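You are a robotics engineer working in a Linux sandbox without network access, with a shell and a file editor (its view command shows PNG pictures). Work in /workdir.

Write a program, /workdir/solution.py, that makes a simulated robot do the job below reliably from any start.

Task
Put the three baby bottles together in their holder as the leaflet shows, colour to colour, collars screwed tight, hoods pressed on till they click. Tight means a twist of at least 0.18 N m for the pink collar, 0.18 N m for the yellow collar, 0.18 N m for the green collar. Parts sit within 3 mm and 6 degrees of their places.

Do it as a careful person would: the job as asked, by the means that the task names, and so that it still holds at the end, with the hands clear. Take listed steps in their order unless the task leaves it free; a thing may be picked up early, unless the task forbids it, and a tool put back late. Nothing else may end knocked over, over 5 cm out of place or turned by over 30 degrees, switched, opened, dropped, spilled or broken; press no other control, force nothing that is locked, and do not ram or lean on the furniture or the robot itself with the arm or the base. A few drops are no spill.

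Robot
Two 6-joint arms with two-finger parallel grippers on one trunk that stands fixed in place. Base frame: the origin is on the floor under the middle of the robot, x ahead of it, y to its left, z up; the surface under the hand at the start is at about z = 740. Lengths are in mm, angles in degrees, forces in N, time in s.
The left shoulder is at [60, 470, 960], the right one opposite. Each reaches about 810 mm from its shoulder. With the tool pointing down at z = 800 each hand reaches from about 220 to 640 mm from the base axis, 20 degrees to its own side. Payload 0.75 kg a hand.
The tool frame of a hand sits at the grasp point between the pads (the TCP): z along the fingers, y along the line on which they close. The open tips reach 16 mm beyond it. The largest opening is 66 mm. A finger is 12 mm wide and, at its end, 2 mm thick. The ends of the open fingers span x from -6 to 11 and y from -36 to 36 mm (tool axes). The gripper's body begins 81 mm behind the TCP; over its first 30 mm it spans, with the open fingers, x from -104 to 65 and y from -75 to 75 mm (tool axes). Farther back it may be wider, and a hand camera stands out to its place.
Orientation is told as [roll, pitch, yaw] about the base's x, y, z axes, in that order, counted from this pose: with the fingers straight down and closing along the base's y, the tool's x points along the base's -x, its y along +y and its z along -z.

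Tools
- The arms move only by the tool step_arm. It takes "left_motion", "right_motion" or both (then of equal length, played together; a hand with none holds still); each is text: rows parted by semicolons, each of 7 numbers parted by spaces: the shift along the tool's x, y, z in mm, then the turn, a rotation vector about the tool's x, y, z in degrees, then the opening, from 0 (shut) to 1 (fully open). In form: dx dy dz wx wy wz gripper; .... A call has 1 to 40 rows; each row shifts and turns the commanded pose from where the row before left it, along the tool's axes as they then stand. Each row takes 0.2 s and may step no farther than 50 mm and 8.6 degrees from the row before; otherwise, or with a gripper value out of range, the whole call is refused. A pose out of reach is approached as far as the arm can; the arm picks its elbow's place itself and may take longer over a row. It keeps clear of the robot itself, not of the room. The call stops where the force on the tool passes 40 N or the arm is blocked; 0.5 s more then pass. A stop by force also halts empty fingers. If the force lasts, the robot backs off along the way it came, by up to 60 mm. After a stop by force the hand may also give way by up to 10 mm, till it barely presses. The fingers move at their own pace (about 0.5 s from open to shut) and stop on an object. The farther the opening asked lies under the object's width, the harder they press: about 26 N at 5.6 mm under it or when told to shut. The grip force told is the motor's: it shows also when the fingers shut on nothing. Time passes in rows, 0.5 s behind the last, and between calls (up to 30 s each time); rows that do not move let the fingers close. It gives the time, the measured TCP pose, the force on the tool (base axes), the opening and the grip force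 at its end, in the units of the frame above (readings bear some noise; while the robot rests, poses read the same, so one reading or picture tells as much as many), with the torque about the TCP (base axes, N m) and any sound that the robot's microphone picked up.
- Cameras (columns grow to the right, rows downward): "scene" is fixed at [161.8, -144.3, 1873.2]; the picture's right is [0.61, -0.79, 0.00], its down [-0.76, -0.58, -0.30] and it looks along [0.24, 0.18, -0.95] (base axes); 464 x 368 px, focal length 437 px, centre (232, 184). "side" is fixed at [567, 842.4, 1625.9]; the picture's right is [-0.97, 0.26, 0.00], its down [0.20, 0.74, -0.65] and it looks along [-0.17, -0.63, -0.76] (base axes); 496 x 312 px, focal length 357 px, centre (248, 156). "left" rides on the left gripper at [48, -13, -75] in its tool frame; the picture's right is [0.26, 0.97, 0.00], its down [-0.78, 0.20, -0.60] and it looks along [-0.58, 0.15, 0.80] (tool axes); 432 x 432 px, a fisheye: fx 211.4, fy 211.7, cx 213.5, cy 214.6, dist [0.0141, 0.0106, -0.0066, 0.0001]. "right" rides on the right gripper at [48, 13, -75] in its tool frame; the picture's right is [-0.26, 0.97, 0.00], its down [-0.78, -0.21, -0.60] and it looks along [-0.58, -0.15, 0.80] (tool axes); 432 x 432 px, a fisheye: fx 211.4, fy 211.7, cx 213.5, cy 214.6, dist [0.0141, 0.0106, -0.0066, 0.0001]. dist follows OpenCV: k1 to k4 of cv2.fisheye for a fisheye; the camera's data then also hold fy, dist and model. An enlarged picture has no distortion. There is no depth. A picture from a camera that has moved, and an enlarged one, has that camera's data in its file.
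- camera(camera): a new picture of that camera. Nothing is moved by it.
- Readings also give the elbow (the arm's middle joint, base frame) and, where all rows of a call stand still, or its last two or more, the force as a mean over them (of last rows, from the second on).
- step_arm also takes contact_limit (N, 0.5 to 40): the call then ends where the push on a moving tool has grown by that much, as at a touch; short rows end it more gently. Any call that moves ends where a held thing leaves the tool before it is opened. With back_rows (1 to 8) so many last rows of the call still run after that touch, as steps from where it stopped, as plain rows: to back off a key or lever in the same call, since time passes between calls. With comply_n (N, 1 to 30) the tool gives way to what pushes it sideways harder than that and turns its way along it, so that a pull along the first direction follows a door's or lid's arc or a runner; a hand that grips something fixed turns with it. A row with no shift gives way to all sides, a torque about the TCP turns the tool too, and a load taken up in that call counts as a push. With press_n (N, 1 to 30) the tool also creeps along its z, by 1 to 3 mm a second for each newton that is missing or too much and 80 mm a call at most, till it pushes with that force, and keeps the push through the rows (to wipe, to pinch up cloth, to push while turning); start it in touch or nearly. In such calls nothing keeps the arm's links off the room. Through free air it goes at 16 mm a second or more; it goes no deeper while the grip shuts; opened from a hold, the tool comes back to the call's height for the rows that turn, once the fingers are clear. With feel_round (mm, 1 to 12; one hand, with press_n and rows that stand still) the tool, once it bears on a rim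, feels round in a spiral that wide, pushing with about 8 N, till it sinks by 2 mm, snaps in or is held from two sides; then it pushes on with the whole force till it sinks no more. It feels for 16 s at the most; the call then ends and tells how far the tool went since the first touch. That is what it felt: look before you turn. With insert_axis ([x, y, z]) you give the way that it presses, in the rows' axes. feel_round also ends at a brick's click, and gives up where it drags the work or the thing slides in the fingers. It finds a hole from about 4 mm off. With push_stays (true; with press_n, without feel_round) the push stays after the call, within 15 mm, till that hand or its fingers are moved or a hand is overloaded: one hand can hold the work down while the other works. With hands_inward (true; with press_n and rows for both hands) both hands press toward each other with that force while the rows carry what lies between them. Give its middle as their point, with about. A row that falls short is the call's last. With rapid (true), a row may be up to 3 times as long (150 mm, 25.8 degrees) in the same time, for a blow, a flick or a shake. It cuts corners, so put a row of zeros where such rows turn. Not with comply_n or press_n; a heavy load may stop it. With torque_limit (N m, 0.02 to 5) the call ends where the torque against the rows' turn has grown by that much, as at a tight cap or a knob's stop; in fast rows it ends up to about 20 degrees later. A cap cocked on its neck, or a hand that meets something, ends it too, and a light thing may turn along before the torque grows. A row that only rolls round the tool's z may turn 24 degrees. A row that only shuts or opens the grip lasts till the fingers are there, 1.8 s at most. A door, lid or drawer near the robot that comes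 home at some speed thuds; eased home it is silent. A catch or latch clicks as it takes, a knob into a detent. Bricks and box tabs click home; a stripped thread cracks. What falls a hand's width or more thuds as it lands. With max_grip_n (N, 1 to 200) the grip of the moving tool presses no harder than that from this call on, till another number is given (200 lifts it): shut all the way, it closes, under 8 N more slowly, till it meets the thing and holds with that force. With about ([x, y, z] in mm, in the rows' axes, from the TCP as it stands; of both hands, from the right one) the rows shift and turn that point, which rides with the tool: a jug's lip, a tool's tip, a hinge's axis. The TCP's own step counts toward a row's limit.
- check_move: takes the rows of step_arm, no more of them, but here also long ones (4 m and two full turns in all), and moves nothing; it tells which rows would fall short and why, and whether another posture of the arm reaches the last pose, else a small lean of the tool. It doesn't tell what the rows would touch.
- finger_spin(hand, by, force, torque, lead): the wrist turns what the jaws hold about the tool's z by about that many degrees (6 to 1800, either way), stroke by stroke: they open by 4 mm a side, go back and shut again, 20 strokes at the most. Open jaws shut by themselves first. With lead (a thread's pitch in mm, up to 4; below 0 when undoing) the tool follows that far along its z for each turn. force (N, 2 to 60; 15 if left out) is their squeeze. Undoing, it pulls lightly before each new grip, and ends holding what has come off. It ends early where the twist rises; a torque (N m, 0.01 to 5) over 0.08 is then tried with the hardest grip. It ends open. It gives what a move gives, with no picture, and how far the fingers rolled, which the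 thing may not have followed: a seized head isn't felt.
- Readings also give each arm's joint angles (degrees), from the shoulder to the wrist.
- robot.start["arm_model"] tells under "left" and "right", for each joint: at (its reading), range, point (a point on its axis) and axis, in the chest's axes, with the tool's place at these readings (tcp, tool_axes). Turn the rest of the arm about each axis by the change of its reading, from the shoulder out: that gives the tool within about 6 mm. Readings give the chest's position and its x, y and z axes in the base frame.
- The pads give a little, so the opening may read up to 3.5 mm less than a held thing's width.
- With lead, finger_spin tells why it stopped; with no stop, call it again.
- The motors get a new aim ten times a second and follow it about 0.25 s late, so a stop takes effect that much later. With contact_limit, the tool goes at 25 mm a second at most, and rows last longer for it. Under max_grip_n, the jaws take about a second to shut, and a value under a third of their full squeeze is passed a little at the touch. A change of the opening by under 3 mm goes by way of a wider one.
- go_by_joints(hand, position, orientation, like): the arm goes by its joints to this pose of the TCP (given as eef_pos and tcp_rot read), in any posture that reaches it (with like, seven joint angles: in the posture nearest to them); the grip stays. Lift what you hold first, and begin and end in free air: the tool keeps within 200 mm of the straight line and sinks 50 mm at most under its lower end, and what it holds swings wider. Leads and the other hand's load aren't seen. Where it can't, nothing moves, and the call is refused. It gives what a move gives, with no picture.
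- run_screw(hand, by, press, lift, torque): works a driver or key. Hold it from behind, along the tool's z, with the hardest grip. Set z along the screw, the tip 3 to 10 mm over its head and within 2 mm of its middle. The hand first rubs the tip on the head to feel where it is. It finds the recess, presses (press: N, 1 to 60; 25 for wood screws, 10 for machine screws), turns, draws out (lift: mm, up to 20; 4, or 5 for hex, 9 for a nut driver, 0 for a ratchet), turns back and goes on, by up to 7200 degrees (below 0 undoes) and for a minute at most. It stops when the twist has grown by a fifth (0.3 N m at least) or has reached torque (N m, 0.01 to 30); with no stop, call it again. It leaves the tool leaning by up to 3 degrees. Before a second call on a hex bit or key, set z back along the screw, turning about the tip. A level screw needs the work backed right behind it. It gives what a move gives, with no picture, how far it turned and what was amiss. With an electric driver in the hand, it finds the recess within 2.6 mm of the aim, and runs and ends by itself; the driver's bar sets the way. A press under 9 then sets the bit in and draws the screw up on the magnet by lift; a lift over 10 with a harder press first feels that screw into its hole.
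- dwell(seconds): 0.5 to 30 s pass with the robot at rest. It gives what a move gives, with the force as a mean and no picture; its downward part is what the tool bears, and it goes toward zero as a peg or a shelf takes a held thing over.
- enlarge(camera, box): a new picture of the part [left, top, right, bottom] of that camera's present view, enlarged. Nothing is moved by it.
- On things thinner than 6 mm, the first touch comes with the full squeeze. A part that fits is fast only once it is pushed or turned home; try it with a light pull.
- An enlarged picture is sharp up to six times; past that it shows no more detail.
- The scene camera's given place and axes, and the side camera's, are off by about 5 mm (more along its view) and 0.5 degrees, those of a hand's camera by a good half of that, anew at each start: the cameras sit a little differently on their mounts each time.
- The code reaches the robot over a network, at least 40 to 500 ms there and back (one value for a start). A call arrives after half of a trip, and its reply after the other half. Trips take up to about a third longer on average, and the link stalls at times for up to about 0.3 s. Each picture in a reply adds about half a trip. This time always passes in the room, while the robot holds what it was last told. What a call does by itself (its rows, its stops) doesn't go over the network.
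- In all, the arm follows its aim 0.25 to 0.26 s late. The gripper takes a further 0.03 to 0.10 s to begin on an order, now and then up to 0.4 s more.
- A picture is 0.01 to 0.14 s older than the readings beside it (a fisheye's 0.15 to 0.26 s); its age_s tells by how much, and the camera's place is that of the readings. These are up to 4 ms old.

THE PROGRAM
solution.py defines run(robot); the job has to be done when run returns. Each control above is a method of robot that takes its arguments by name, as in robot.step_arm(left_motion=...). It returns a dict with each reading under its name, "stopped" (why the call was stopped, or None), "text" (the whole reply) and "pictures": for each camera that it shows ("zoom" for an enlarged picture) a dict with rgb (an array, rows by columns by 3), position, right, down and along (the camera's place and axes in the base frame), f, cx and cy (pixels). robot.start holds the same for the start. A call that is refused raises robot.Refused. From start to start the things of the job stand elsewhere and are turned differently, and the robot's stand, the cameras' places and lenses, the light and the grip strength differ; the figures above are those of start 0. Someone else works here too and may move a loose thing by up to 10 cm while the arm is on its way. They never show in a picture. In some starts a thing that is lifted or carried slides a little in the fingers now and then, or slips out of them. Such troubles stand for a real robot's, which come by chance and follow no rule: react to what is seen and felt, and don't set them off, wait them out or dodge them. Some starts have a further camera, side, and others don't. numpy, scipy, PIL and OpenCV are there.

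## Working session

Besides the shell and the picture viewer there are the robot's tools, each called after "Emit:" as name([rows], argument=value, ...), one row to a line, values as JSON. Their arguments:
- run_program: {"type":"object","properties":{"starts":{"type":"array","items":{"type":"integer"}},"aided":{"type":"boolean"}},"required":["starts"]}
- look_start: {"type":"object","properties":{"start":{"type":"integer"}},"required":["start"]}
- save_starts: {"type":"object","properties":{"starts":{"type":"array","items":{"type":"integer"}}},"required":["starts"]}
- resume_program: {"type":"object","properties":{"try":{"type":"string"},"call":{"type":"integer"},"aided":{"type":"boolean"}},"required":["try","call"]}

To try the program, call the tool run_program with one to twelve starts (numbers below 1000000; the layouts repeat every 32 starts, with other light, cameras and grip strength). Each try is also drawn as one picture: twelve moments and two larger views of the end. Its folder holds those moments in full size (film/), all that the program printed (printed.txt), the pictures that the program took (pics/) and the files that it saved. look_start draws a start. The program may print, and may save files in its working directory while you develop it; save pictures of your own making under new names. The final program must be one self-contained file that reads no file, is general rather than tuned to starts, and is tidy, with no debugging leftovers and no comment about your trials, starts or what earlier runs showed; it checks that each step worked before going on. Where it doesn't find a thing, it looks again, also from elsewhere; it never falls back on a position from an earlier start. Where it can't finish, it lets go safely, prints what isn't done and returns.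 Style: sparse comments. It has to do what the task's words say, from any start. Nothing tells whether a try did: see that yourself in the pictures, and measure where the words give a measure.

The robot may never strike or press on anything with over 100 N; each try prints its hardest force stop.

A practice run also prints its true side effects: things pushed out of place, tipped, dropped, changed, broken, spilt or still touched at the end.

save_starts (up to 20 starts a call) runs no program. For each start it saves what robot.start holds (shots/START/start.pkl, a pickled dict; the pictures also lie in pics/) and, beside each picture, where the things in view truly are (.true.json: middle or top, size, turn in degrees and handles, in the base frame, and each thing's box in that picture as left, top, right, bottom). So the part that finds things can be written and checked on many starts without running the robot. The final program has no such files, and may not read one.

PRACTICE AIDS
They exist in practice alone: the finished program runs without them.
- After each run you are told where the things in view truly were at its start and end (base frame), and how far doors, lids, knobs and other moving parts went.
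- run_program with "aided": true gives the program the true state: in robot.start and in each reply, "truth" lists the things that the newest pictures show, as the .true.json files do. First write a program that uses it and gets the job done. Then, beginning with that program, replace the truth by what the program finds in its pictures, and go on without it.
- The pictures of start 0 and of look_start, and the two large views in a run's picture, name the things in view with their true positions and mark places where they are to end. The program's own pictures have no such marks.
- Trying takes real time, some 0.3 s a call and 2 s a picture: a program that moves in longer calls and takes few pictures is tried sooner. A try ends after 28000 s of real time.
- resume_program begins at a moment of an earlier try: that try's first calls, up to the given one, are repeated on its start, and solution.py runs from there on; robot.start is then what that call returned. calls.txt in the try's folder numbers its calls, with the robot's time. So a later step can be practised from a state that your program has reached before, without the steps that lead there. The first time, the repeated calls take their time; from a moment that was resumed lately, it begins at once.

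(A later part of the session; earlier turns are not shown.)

Emit:
run_program(starts=[230,238,239,240,242,243,244,245,247,248,250,251])

```text
start 230: the program ran to its end; ended at 1250 s after 623 calls; force stops 0; side effects: none; picture: runs/036_start230/film.png
truly, at the start (base frame, mm): bottle holder middle [474.0, 164.0, 759.0], turned 97.0 degrees; pink-banded feeding bottle middle [661.0, 351.0, 792.0], turned -81.0 degrees; vent tube middle [655.0, 211.0, 774.0], turned -46.0 degrees; teat middle [584.0, -172.0, 759.0], turned -109.0 degrees; yellow-banded feeding bottle middle [491.0, 588.0, 792.0], turned -158.0 degrees; vent tube middle [436.0, 437.0, 774.0], turned 6.0 degrees; teat middle [334.0, 44.0, 759.0], turned -81.0 degrees; green-banded feeding bottle middle [333.0, 301.0, 792.0], turned -172.0 degrees; vent tube middle [325.0, 405.0, 774.0], turned -126.0 degrees; teat middle [401.0, -150.0, 759.0], turned 165.0 degrees; pink collar middle [447.0, -324.0, 752.0], turned -66.0 degrees; pink hood middle [625.0, -46.0, 764.0], turned 39.0 degrees; yellow collar middle [351.0, -236.0, 752.0], turned -29.0 degrees; yellow hood middle [530.0, -70.0, 764.0], turned 92.0 degrees; green collar middle [637.0, 52.0, 752.0], turned 86.0 degrees; green hood middle [327.0, 181.0, 764.0], turned 5.0 degrees
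truly, at the end (base frame, mm): bottle holder middle [474.0, 164.0, 759.0], turned 97.0 degrees; pink-banded feeding bottle middle [486.0, 77.0, 804.0], turned -128.0 degrees; vent tube middle [486.0, 76.0, 834.0], turned 10.0 degrees; teat middle [486.0, 76.0, 883.0], turned -69.0 degrees; yellow-banded feeding bottle middle [473.0, 165.0, 804.0], turned 111.0 degrees; vent tube middle [474.0, 164.0, 834.0], turned -61.0 degrees; teat middle [463.0, 252.0, 883.0], turned -57.0 degrees; green-banded feeding bottle middle [462.0, 252.0, 804.0], turned -171.0 degrees; vent tube middle [462.0, 252.0, 834.0], turned -162.0 degrees; teat middle [474.0, 164.0, 883.0], turned 156.0 degrees; pink collar middle [486.0, 77.0, 857.0], turned 159.0 degrees; pink hood middle [486.0, 77.0, 887.0], turned 51.0 degrees; yellow collar middle [473.0, 165.0, 857.0], turned 160.0 degrees; yellow hood middle [473.0, 165.0, 887.0], turned 139.0 degrees; green collar middle [462.0, 252.0, 857.0], turned -148.0 degrees; green hood middle [462.0, 252.0, 887.0], turned 28.0 degrees
Trying again: the vent isn't where it was.
Trying again: the vent has turned in the fingers.
All three bottles are assembled.

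start 238: the program ran to its end; ended at 1094 s after 546 calls; force stops 0; side effects: none; picture: runs/036_start238/film.png
truly, at the start (base frame, mm): bottle holder middle [465.0, 168.0, 759.0], turned -91.0 degrees; pink-banded feeding bottle middle [256.0, 256.0, 792.0], turned 96.0 degrees; vent tube middle [308.0, 142.0, 774.0], turned -61.0 degrees; teat middle [468.0, -65.0, 759.0], turned -89.0 degrees; yellow-banded feeding bottle middle [385.0, 515.0, 792.0], turned -26.0 degrees; vent tube middle [678.0, 475.0, 774.0], turned -63.0 degrees; teat middle [499.0, -141.0, 759.0], turned 122.0 degrees; green-banded feeding bottle middle [343.0, 421.0, 792.0], turned 6.0 degrees; vent tube middle [416.0, 366.0, 774.0], turned 10.0 degrees; teat middle [299.0, -207.0, 759.0], turned 122.0 degrees; pink collar middle [411.0, -203.0, 752.0], turned 133.0 degrees; pink hood middle [267.0, -45.0, 764.0], turned -84.0 degrees; yellow collar middle [350.0, 8.0, 752.0], turned -20.0 degrees; yellow hood middle [643.0, -226.0, 764.0], turned 124.0 degrees; green collar middle [586.0, 60.0, 752.0], turned -111.0 degrees; green hood middle [575.0, 233.0, 764.0], turned -55.0 degrees
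truly, at the end (base frame, mm): bottle holder middle [464.0, 168.0, 759.0], turned -91.0 degrees; pink-banded feeding bottle middle [464.0, 256.0, 804.0], turned 34.0 degrees; vent tube middle [464.0, 256.0, 834.0], turned -113.0 degrees; teat middle [463.0, 80.0, 883.0], turned -90.0 degrees; yellow-banded feeding bottle middle [464.0, 168.0, 804.0], turned -120.0 degrees; vent tube middle [464.0, 80.0, 834.0], turned -119.0 degrees; teat middle [464.0, 168.0, 883.0], turned 144.0 degrees; green-banded feeding bottle middle [463.0, 80.0, 804.0], turned -41.0 degrees; vent tube middle [464.0, 168.0, 834.0], turned -58.0 degrees; teat middle [464.0, 257.0, 883.0], turned 106.0 degrees; pink collar middle [464.0, 256.0, 857.0], turned -73.0 degrees; pink hood middle [464.0, 256.0, 887.0], turned -37.0 degrees; yellow collar middle [464.0, 168.0, 857.0], turned 135.0 degrees; yellow hood middle [464.0, 168.0, 887.0], turned -173.0 degrees; green collar middle [463.0, 80.0, 857.0], turned 38.0 degrees; green hood middle [463.0, 80.0, 887.0], turned -60.0 degrees
All three bottles are assembled.

start 239: the program ran to its end; ended at 1081 s after 586 calls; force stops 0; side effects: none; picture: runs/036_start239/film.png
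truly, at the start (base frame, mm): bottle holder middle [407.0, 43.0, 759.0], turned 171.0 degrees; pink-banded feeding bottle middle [296.0, 284.0, 792.0], turned 0.0 degrees; vent tube middle [430.0, 347.0, 774.0], turned -114.0 degrees; teat middle [435.0, -267.0, 759.0], turned 78.0 degrees; yellow-banded feeding bottle middle [473.0, 456.0, 792.0], turned -33.0 degrees; vent tube middle [659.0, 340.0, 774.0], turned -116.0 degrees; teat middle [616.0, 72.0, 759.0], turned 96.0 degrees; green-banded feeding bottle middle [366.0, 211.0, 792.0], turned 94.0 degrees; vent tube middle [382.0, 428.0, 774.0], turned 15.0 degrees; teat middle [308.0, -146.0, 759.0], turned -40.0 degrees; pink collar middle [534.0, -169.0, 752.0], turned -6.0 degrees; pink hood middle [545.0, -267.0, 764.0], turned 4.0 degrees; yellow collar middle [469.0, 164.0, 752.0], turned -34.0 degrees; yellow hood middle [355.0, -324.0, 764.0], turned -165.0 degrees; green collar middle [392.0, -195.0, 752.0], turned 167.0 degrees; green hood middle [690.0, -237.0, 764.0], turned -35.0 degrees
truly, at the end (base frame, mm): bottle holder middle [407.0, 43.0, 759.0], turned 171.0 degrees; pink-banded feeding bottle middle [495.0, 30.0, 804.0], turned 1.0 degrees; vent tube middle [319.0, 57.0, 834.0], turned 143.0 degrees; teat middle [319.0, 57.0, 883.0], turned 36.0 degrees; yellow-banded feeding bottle middle [407.0, 43.0, 804.0], turned -96.0 degrees; vent tube middle [495.0, 30.0, 834.0], turned -118.0 degrees; teat middle [495.0, 30.0, 883.0], turned 93.0 degrees; green-banded feeding bottle middle [320.0, 57.0, 804.0], turned 14.0 degrees; vent tube middle [408.0, 43.0, 834.0], turned -37.0 degrees; teat middle [408.0, 43.0, 883.0], turned -130.0 degrees; pink collar middle [495.0, 30.0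, 857.0], turned -152.0 degrees; pink hood middle [495.0, 30.0, 887.0], turned 55.0 degrees; yellow collar middle [407.0, 43.0, 857.0], turned 117.0 degrees; yellow hood middle [407.0, 43.0, 887.0], turned 135.0 degrees; green collar middle [320.0, 57.0, 857.0], turned -81.0 degrees; green hood middle [320.0, 57.0, 887.0], turned 2.0 degrees
Trying again: the bottle isn't where it was.
Trying again: the yellow collar has turned in the fingers.
All three bottles are assembled.

start 240: the program ran to its end; ended at 1046 s after 513 calls; force stops 0; side effects: none; picture: runs/036_start240/film.png
truly, at the start (base frame, mm): bottle holder middle [513.0, 201.0, 759.0], turned -92.0 degrees; pink-banded feeding bottle middle [336.0, 440.0, 792.0], turned -180.0 degrees; vent tube middle [473.0, 554.0, 774.0], turned 34.0 degrees; teat middle [367.0, 246.0, 759.0], turned 142.0 degrees; yellow-banded feeding bottle middle [574.0, 641.0, 792.0], turned -160.0 degrees; vent tube middle [398.0, 686.0, 774.0], turned -81.0 degrees; teat middle [639.0, -214.0, 759.0], turned -121.0 degrees; green-banded feeding bottle middle [397.0, 339.0, 792.0], turned -133.0 degrees; vent tube middle [625.0, 173.0, 774.0], turned -53.0 degrees; teat middle [391.0, -169.0, 759.0], turned -161.0 degrees; pink collar middle [409.0, -23.0, 752.0], turned 96.0 degrees; pink hood middle [634.0, 75.0, 764.0], turned 77.0 degrees; yellow collar middle [656.0, 281.0, 752.0], turned -108.0 degrees; yellow hood middle [366.0, 139.0, 764.0], turned -24.0 degrees; green collar middle [426.0, -293.0, 752.0], turned -80.0 degrees; green hood middle [479.0, -175.0, 764.0], turned -52.0 degrees
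truly, at the end (base frame, mm): bottle holder middle [513.0, 201.0, 759.0], turned -92.0 degrees; pink-banded feeding bottle middle [517.0, 290.0, 804.0], turned 90.0 degrees; vent tube middle [516.0, 290.0, 834.0], turned -70.0 degrees; teat middle [516.0, 290.0, 883.0], turned 84.0 degrees; yellow-banded feeding bottle middle [513.0, 200.0, 804.0], turned 128.0 degrees; vent tube middle [513.0, 200.0, 834.0], turned -166.0 degrees; green-banded feeding bottle middle [510.0, 114.0, 804.0], turned -167.0 degrees; vent tube middle [509.0, 113.0, 834.0], turned -88.0 degrees; pink collar middle [517.0, 290.0, 857.0], turned -123.0 degrees; pink hood middle [517.0, 290.0, 887.0], turned 64.0 degrees; yellow collar middle [513.0, 200.0, 857.0], turned 89.0 degrees; yellow hood middle [513.0, 200.0, 887.0], turned -24.0 degrees; green collar middle [510.0, 114.0, 857.0], turned 154.0 degrees; green hood middle [510.0, 114.0, 887.0], turned -4.0 degrees
All three bottles are assembled.

start 242: the program ran to its end; ended at 1003 s after 453 calls; force stops 0; side effects: none; picture: runs/036_start242/film.png
truly, at the start (base frame, mm): bottle holder middle [591.0, 138.0, 759.0], turned -83.0 degrees; pink-banded feeding bottle middle [441.0, 408.0, 792.0], turned 83.0 degrees; vent tube middle [311.0, 358.0, 774.0], turned -179.0 degrees; teat middle [436.0, 73.0, 759.0], turned 103.0 degrees; yellow-banded feeding bottle middle [457.0, 506.0, 792.0], turned 95.0 degrees; vent tube middle [483.0, 295.0, 774.0], turned -1.0 degrees; teat middle [526.0, -137.0, 759.0], turned 127.0 degrees; green-banded feeding bottle middle [660.0, 480.0, 792.0], turned 159.0 degrees; vent tube middle [348.0, 239.0, 774.0], turned -6.0 degrees; teat middle [536.0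, -211.0, 759.0], turned 72.0 degrees; pink collar middle [626.0, -330.0, 752.0], turned 178.0 degrees; pink hood middle [338.0, 69.0, 764.0], turned -154.0 degrees; yellow collar middle [457.0, 164.0, 752.0], turned 118.0 degrees; yellow hood middle [414.0, -213.0, 764.0], turned 174.0 degrees; green collar middle [625.0, -179.0, 752.0], turned -75.0 degrees; green hood middle [387.0, -13.0, 764.0], turned 10.0 degrees
truly, at the end (base frame, mm): bottle holder middle [591.0, 138.0, 759.0], turned -83.0 degrees; pink-banded feeding bottle middle [581.0, 225.0, 804.0], turned 72.0 degrees; vent tube middle [601.0, 51.0, 834.0], turned -75.0 degrees; teat middle [581.0, 224.0, 883.0], turned 127.0 degrees; yellow-banded feeding bottle middle [591.0, 137.0, 804.0], turned 65.0 degrees; vent tube middle [591.0, 137.0, 834.0], turned -1.0 degrees; teat middle [704.0, 220.0, 751.0], turned -161.0 degrees; green-banded feeding bottle middle [602.0, 51.0, 804.0], turned -165.0 degrees; vent tube middle [582.0, 224.0, 834.0], turned 31.0 degrees; teat middle [590.0, 136.0, 883.0], turned 129.0 degrees; pink collar middle [626.0, -330.0, 752.0], turned 178.0 degrees; pink hood middle [338.0, 69.0, 764.0], turned -154.0 degrees; yellow collar middle [457.0, 164.0, 752.0], turned 118.0 degrees; yellow hood middle [414.0, -213.0, 764.0], turned 174.0 degrees; green collar middle [625.0, -179.0, 752.0], turned -75.0 degrees; green hood middle [387.0, -13.0, 764.0], turned 10.0 degrees
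Trying again: the teat has turned in the fingers.
Trying again: the teat has turned in the fingers.
Trying again: the teat has turned in the fingers.
Trying again: the teat has turned in the fingers.
Trying again: the teat has turned in the fingers.
Trying again: the teat has turned in the fingers.
Trying again: the teat slipped out of the fingers.
Trying again: no hand can bring the teat to its place.
Trying again: no hand can bring the teat to its place.
Trying again: no hand can bring the teat to its place.
Trying again: no hand can bring the teat to its place.
Trying again: no hand can bring the teat to its place.
Trying again: no hand can bring the teat to its place.
Trying again: no hand can bring the teat to its place.
Trying again: no hand can bring the teat to its place.
Trying again: no hand can bring the teat to its place.
Trying again: no hand can bring the teat to its place.
Trying again: no hand can bring the teat to its place.
Trying again: no hand can bring the teat to its place.
Trying again: no hand can bring the teat to its place.
Not done: fitting the pink collar, fitting the pink hood, fitting the yellow collar, fitting the yellow hood, fitting the green teat, fitting the green collar, fitting the green hood.

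start 243: the program ran to its end; ended at 953 s after 464 calls; force stops 0; side effects: none; picture: runs/036_start243/film.png
truly, at the start (base frame, mm): bottle holder middle [491.0, 318.0, 759.0], turned -92.0 degrees; pink-banded feeding bottle middle [619.0, 766.0, 792.0], turned -52.0 degrees; vent tube middle [312.0, 478.0, 774.0], turned -6.0 degrees; teat middle [509.0, -193.0, 759.0], turned 175.0 degrees; yellow-banded feeding bottle middle [479.0, 630.0, 792.0], turned -63.0 degrees; vent tube middle [599.0, 397.0, 774.0], turned 169.0 degrees; teat middle [488.0, -29.0, 759.0], turned -112.0 degrees; green-banded feeding bottle middle [359.0, 637.0, 792.0], turned 63.0 degrees; vent tube middle [687.0, 627.0, 774.0], turned -93.0 degrees; teat middle [654.0, 114.0, 759.0], turned 30.0 degrees; pink collar middle [547.0, 71.0, 752.0], turned 169.0 degrees; pink hood middle [360.0, 0.0, 764.0], turned 52.0 degrees; yellow collar middle [617.0, 279.0, 752.0], turned 42.0 degrees; yellow hood middle [370.0, 138.0, 764.0], turned 84.0 degrees; green collar middle [567.0, -81.0, 752.0], turned 91.0 degrees; green hood middle [358.0, 339.0, 764.0], turned 123.0 degrees
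truly, at the end (base frame, mm): bottle holder middle [491.0, 318.0, 759.0], turned -92.0 degrees; pink-banded feeding bottle middle [494.0, 406.0, 804.0], turned -106.0 degrees; vent tube middle [491.0, 318.0, 834.0], turned -162.0 degrees; teat middle [490.0, 317.0, 883.0], turned -173.0 degrees; yellow-banded feeding bottle middle [491.0, 318.0, 804.0], turned -90.0 degrees; vent tube middle [486.0, 230.0, 834.0], turned 122.0 degrees; teat middle [494.0, 406.0, 883.0], turned -90.0 degrees; green-banded feeding bottle middle [486.0, 230.0, 804.0], turned -7.0 degrees; vent tube middle [494.0, 406.0, 834.0], turned -137.0 degrees; teat middle [485.0, 230.0, 883.0], turned 43.0 degrees; pink collar middle [494.0, 406.0, 857.0], turned -7.0 degrees; pink hood middle [494.0, 406.0, 887.0], turned 76.0 degrees; yellow collar middle [491.0, 318.0, 857.0], turned -176.0 degrees; yellow hood middle [491.0, 318.0, 887.0], turned 111.0 degrees; green collar middle [486.0, 230.0, 857.0], turned -23.0 degrees; green hood middle [486.0, 230.0, 887.0], turned 123.0 degrees
All three bottles are assembled.

start 244: the program ran to its end; ended at 1005 s after 504 calls; force stops 0; side effects: none; picture: runs/036_start244/film.png
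truly, at the start (base frame, mm): bottle holder middle [426.0, 307.0, 759.0], turned 178.0 degrees; pink-banded feeding bottle middle [307.0, 524.0, 792.0], turned 82.0 degrees; vent tube middle [347.0, 712.0, 774.0], turned 65.0 degrees; teat middle [264.0, 211.0, 759.0], turned -24.0 degrees; yellow-banded feeding bottle middle [222.0, 426.0, 792.0], turned 176.0 degrees; vent tube middle [431.0, 143.0, 774.0], turned -108.0 degrees; teat middle [573.0, -214.0, 759.0], turned -105.0 degrees; green-banded feeding bottle middle [616.0, 560.0, 792.0], turned 80.0 degrees; vent tube middle [368.0, 409.0, 774.0], turned 99.0 degrees; teat middle [269.0, -61.0, 759.0], turned 173.0 degrees; pink collar middle [392.0, -50.0, 752.0], turned 137.0 degrees; pink hood middle [487.0, -95.0, 764.0], turned 45.0 degrees; yellow collar middle [341.0, 189.0, 752.0], turned 156.0 degrees; yellow hood middle [459.0, 56.0, 764.0], turned -53.0 degrees; green collar middle [386.0, -196.0, 752.0], turned -96.0 degrees; green hood middle [299.0, 89.0, 764.0], turned 102.0 degrees
truly, at the end (base frame, mm): bottle holder middle [425.0, 308.0, 759.0], turned 178.0 degrees; pink-banded feeding bottle middle [513.0, 306.0, 804.0], turned 76.0 degrees; vent tube middle [337.0, 311.0, 834.0], turned -32.0 degrees; teat middle [424.0, 308.0, 883.0], turned -16.0 degrees; yellow-banded feeding bottle middle [425.0, 308.0, 804.0], turned 171.0 degrees; vent tube middle [425.0, 308.0, 834.0], turned -112.0 degrees; teat middle [512.0, 306.0, 883.0], turned 20.0 degrees; green-banded feeding bottle middle [337.0, 311.0, 804.0], turned 21.0 degrees; vent tube middle [513.0, 305.0, 834.0], turned 129.0 degrees; teat middle [337.0, 311.0, 883.0], turned -164.0 degrees; pink collar middle [513.0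, 306.0, 857.0], turned -22.0 degrees; pink hood middle [513.0, 306.0, 887.0], turned 156.0 degrees; yellow collar middle [425.0, 308.0, 857.0], turned -23.0 degrees; yellow hood middle [425.0, 308.0, 887.0], turned -29.0 degrees; green collar middle [337.0, 311.0, 857.0], turned 111.0 degrees; green hood middle [337.0, 311.0, 887.0], turned 139.0 degrees
Trying again: the bottle isn't where it was.
All three bottles are assembled.

start 245: the program ran to its end; ended at 1035 s after 535 calls; force stops 0; side effects: none; picture: runs/036_start245/film.png
truly, at the start (base frame, mm): bottle holder middle [458.0, 105.0, 759.0], turned -90.0 degrees; pink-banded feeding bottle middle [576.0, 198.0, 792.0], turned -105.0 degrees; vent tube middle [377.0, 444.0, 774.0], turned 39.0 degrees; teat middle [421.0, -77.0, 759.0], turned 58.0 degrees; yellow-banded feeding bottle middle [290.0, 415.0, 792.0], turned -61.0 degrees; vent tube middle [372.0, 548.0, 774.0], turned -9.0 degrees; teat middle [424.0, -183.0, 759.0], turned 52.0 degrees; green-banded feeding bottle middle [322.0, 244.0, 792.0], turned 137.0 degrees; vent tube middle [623.0, 414.0, 774.0], turned -110.0 degrees; teat middle [496.0, -143.0, 759.0], turned 8.0 degrees; pink collar middle [281.0, -301.0, 752.0], turned -91.0 degrees; pink hood middle [470.0, -262.0, 764.0], turned 27.0 degrees; yellow collar middle [277.0, 118.0, 752.0], turned 33.0 degrees; yellow hood middle [653.0, -288.0, 764.0], turned 47.0 degrees; green collar middle [576.0, 66.0, 752.0], turned -93.0 degrees; green hood middle [310.0, -80.0, 764.0], turned 142.0 degrees
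truly, at the end (base frame, mm): bottle holder middle [458.0, 105.0, 759.0], turned -90.0 degrees; pink-banded feeding bottle middle [459.0, 193.0, 804.0], turned -87.0 degrees; vent tube middle [459.0, 193.0, 834.0], turned 32.0 degrees; teat middle [457.0, 104.0, 883.0], turned 104.0 degrees; yellow-banded feeding bottle middle [457.0, 105.0, 804.0], turned -97.0 degrees; vent tube middle [457.0, 104.0, 834.0], turned -82.0 degrees; teat middle [459.0, 193.0, 883.0], turned 104.0 degrees; green-banded feeding bottle middle [457.0, 17.0, 804.0], turned 129.0 degrees; vent tube middle [457.0, 16.0, 834.0], turned -157.0 degrees; teat middle [457.0, 16.0, 883.0], turned 9.0 degrees; pink collar middle [459.0, 193.0, 857.0], turned 135.0 degrees; pink hood middle [459.0, 193.0, 887.0], turned 98.0 degrees; yellow collar middle [457.0, 105.0, 857.0], turned -153.0 degrees; yellow hood middle [457.0, 105.0, 887.0], turned 119.0 degrees; green collar middle [457.0, 17.0, 857.0], turned 82.0 degrees; green hood middle [457.0, 17.0, 887.0], turned 166.0 degrees
All three bottles are assembled.

start 247: the program ran to its end; ended at 1066 s after 529 calls; force stops 0; side effects: none; picture: runs/036_start247/film.png
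truly, at the start (base frame, mm): bottle holder middle [465.0, 171.0, 759.0], turned -91.0 degrees; pink-banded feeding bottle middle [388.0, 422.0, 792.0], turned 174.0 degrees; vent tube middle [458.0, 592.0, 774.0], turned -101.0 degrees; teat middle [372.0, 101.0, 759.0], turned 113.0 degrees; yellow-banded feeding bottle middle [318.0, 601.0, 792.0], turned -106.0 degrees; vent tube middle [577.0, 98.0, 774.0], turned -167.0 degrees; teat middle [438.0, -271.0, 759.0], turned 19.0 degrees; green-banded feeding bottle middle [275.0, 240.0, 792.0], turned -123.0 degrees; vent tube middle [368.0, 274.0, 774.0], turned 143.0 degrees; teat middle [335.0, -102.0, 759.0], turned 100.0 degrees; pink collar middle [276.0, 6.0, 752.0], turned 133.0 degrees; pink hood middle [527.0, -267.0, 764.0], turned 27.0 degrees; yellow collar middle [288.0, 157.0, 752.0], turned -1.0 degrees; yellow hood middle [716.0, -164.0, 764.0], turned 64.0 degrees; green collar middle [319.0, -335.0, 752.0], turned -123.0 degrees; green hood middle [561.0, -92.0, 764.0], turned -19.0 degrees
truly, at the end (base frame, mm): bottle holder middle [465.0, 171.0, 759.0], turned -91.0 degrees; pink-banded feeding bottle middle [466.0, 259.0, 804.0], turned 175.0 degrees; vent tube middle [465.0, 170.0, 834.0], turned -156.0 degrees; teat middle [465.0, 258.0, 883.0], turned 128.0 degrees; yellow-banded feeding bottle middle [465.0, 170.0, 804.0], turned -173.0 degrees; vent tube middle [463.0, 84.0, 834.0], turned 160.0 degrees; teat middle [465.0, 169.0, 883.0], turned 34.0 degrees; green-banded feeding bottle middle [463.0, 84.0, 804.0], turned -129.0 degrees; vent tube middle [465.0, 258.0, 834.0], turned 146.0 degrees; teat middle [463.0, 84.0, 883.0], turned 108.0 degrees; pink collar middle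 [466.0, 259.0, 857.0], turned -26.0 degrees; pink hood middle [466.0, 259.0, 887.0], turned 100.0 degrees; yellow collar middle [465.0, 170.0, 857.0], turned -170.0 degrees; yellow hood middle [465.0, 170.0, 887.0], turned -141.0 degrees; green collar middle [463.0, 84.0, 857.0], turned 114.0 degrees; green hood middle [463.0, 84.0, 887.0], turned 24.0 degrees
All three bottles are assembled.

start 248: the program ran to its end; ended at 1161 s after 514 calls; force stops 0; side effects: none; picture: runs/036_start248/film.png
truly, at the start (base frame, mm): bottle holder middle [469.0, 32.0, 759.0], turned -92.0 degrees; pink-banded feeding bottle middle [430.0, 243.0, 792.0], turned -68.0 degrees; vent tube middle [626.0, 324.0, 774.0], turned 158.0 degrees; teat middle [581.0, -31.0, 759.0], turned 170.0 degrees; yellow-banded feeding bottle middle [429.0, 426.0, 792.0], turned 134.0 degrees; vent tube middle [356.0, 382.0, 774.0], turned 0.0 degrees; teat middle [371.0, 90.0, 759.0], turned 3.0 degrees; green-banded feeding bottle middle [287.0, 177.0, 792.0], turned 18.0 degrees; vent tube middle [281.0, 312.0, 774.0], turned 111.0 degrees; teat middle [263.0, -225.0, 759.0], turned 53.0 degrees; pink collar middle [421.0, -185.0, 752.0], turned -94.0 degrees; pink hood middle [330.0, -104.0, 764.0], turned 105.0 degrees; yellow collar middle [576.0, -155.0, 752.0], turned -49.0 degrees; yellow hood middle [495.0, -288.0, 764.0], turned 141.0 degrees; green collar middle [328.0, -346.0, 752.0], turned -116.0 degrees; green hood middle [363.0, -2.0, 764.0], turned 18.0 degrees
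truly, at the end (base frame, mm): bottle holder middle [468.0, 32.0, 759.0], turned -92.0 degrees; pink-banded feeding bottle middle [471.0, 120.0, 804.0], turned -87.0 degrees; vent tube middle [465.0, -55.0, 834.0], turned 127.0 degrees; teat middle [471.0, 121.0, 883.0], turned -124.0 degrees; yellow-banded feeding bottle middle [469.0, 32.0, 804.0], turned 80.0 degrees; vent tube middle [469.0, 32.0, 834.0], turned -37.0 degrees; teat middle [469.0, 32.0, 883.0], turned -13.0 degrees; green-banded feeding bottle middle [465.0, -56.0, 804.0], turned -22.0 degrees; vent tube middle [471.0, 121.0, 834.0], turned 104.0 degrees; teat middle [465.0, -55.0, 883.0], turned 9.0 degrees; pink collar middle [471.0, 120.0, 857.0], turned 12.0 degrees; pink hood middle [471.0, 120.0, 887.0], turned 130.0 degrees; yellow collar middle [469.0, 32.0, 857.0], turned 129.0 degrees; yellow hood middle [469.0, 32.0, 887.0], turned 127.0 degrees; green collar middle [465.0, -56.0, 857.0], turned 13.0 degrees; green hood middle [465.0, -56.0, 887.0], turned 5.0 degrees
Trying again: the grip on the yellow collar is wrong.
All three bottles are assembled.

start 250: the program ran to its end; ended at 1319 s after 613 calls; force stops 0; side effects: none; picture: runs/036_start250/film.png
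truly, at the start (base frame, mm): bottle holder middle [505.0, 222.0, 759.0], turned -88.0 degrees; pink-banded feeding bottle middle [335.0, 521.0, 792.0], turned 36.0 degrees; vent tube middle [360.0, 386.0, 774.0], turned 148.0 degrees; teat middle [457.0, -93.0, 759.0], turned 11.0 degrees; yellow-banded feeding bottle middle [394.0, 662.0, 792.0], turned -130.0 degrees; vent tube middle [520.0, 653.0, 774.0], turned -114.0 degrees; teat middle [628.0, 179.0, 759.0], turned -23.0 degrees; green-banded feeding bottle middle [317.0, 285.0, 792.0], turned -17.0 degrees; vent tube middle [432.0, 408.0, 774.0], turned 176.0 degrees; teat middle [348.0, -234.0, 759.0], turned -49.0 degrees; pink collar middle [621.0, -113.0, 752.0], turned 102.0 degrees; pink hood middle [487.0, 24.0, 764.0], turned -164.0 degrees; yellow collar middle [354.0, 22.0, 752.0], turned 164.0 degrees; yellow hood middle [601.0, -224.0, 764.0], turned 40.0 degrees; green collar middle [612.0, -9.0, 752.0], turned 137.0 degrees; green hood middle [368.0, 175.0, 764.0], turned -76.0 degrees
truly, at the end (base frame, mm): bottle holder middle [506.0, 222.0, 759.0], turned -88.0 degrees; pink-banded feeding bottle middle [502.0, 310.0, 804.0], turned -117.0 degrees; vent tube middle [503.0, 311.0, 834.0], turned 18.0 degrees; teat middle [508.0, 134.0, 883.0], turned 48.0 degrees; yellow-banded feeding bottle middle [505.0, 222.0, 804.0], turned 163.0 degrees; vent tube middle [506.0, 222.0, 834.0], turned -168.0 degrees; teat middle [503.0, 311.0, 883.0], turned -146.0 degrees; green-banded feeding bottle middle [508.0, 134.0, 804.0], turned -25.0 degrees; vent tube middle [508.0, 134.0, 834.0], turned 149.0 degrees; pink collar middle [502.0, 310.0, 857.0], turned -158.0 degrees; pink hood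 middle [502.0, 310.0, 887.0], turned -143.0 degrees; yellow collar middle [505.0, 222.0, 857.0], turned 43.0 degrees; yellow hood middle [505.0, 222.0, 887.0], turned 93.0 degrees; green collar middle [508.0, 134.0, 857.0], turned 85.0 degrees; green hood middle [508.0, 134.0, 887.0], turned -64.0 degrees
Trying again: the yellow collar has turned in the fingers.
All three bottles are assembled.

start 251: the program ran to its end; ended at 1132 s after 487 calls; force stops 0; side effects: none; picture: runs/036_start251/film.png
truly, at the start (base frame, mm): bottle holder middle [302.0, 171.0, 759.0], turned -91.0 degrees; pink-banded feeding bottle middle [431.0, 300.0, 792.0], turned -3.0 degrees; vent tube middle [409.0, 402.0, 774.0], turned 1.0 degrees; teat middle [292.0, -105.0, 759.0], turned -138.0 degrees; yellow-banded feeding bottle middle [576.0, 599.0, 792.0], turned -149.0 degrees; vent tube middle [614.0, 221.0, 774.0], turned 9.0 degrees; teat middle [566.0, 91.0, 759.0], turned 13.0 degrees; green-banded feeding bottle middle [320.0, 467.0, 792.0], turned -131.0 degrees; vent tube middle [532.0, 236.0, 774.0], turned 171.0 degrees; teat middle [571.0, -256.0, 759.0], turned -62.0 degrees; pink collar middle [618.0, -3.0, 752.0], turned 134.0 degrees; pink hood middle [466.0, 73.0, 764.0], turned -140.0 degrees; yellow collar middle [307.0, -316.0, 752.0], turned -170.0 degrees; yellow hood middle [385.0, -37.0, 764.0], turned 75.0 degrees; green collar middle [511.0, -129.0, 752.0], turned -8.0 degrees; green hood middle [604.0, -133.0, 764.0], turned -94.0 degrees
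truly, at the end (base frame, mm): bottle holder middle [302.0, 171.0, 759.0], turned -91.0 degrees; pink-banded feeding bottle middle [304.0, 258.0, 804.0], turned -41.0 degrees; vent tube middle [304.0, 258.0, 834.0], turned -63.0 degrees; teat middle [304.0, 259.0, 883.0], turned -132.0 degrees; yellow-banded feeding bottle middle [302.0, 172.0, 804.0], turned 101.0 degrees; vent tube middle [300.0, 82.0, 834.0], turned -92.0 degrees; teat middle [302.0, 171.0, 883.0], turned -40.0 degrees; green-banded feeding bottle middle [300.0, 83.0, 804.0], turned 88.0 degrees; vent tube middle [302.0, 171.0, 834.0], turned 109.0 degrees; teat middle [299.0, 82.0, 883.0], turned -103.0 degrees; pink collar middle [304.0, 258.0, 857.0], turned 50.0 degrees; pink hood middle [304.0, 258.0, 887.0], turned -140.0 degrees; yellow collar middle [302.0, 172.0, 857.0], turned 4.0 degrees; yellow hood middle [302.0, 172.0, 887.0], turned 88.0 degrees; green collar middle [300.0, 83.0, 857.0], turned 107.0 degrees; green hood middle [300.0, 83.0, 887.0], turned -72.0 degrees
All three bottles are assembled.
```

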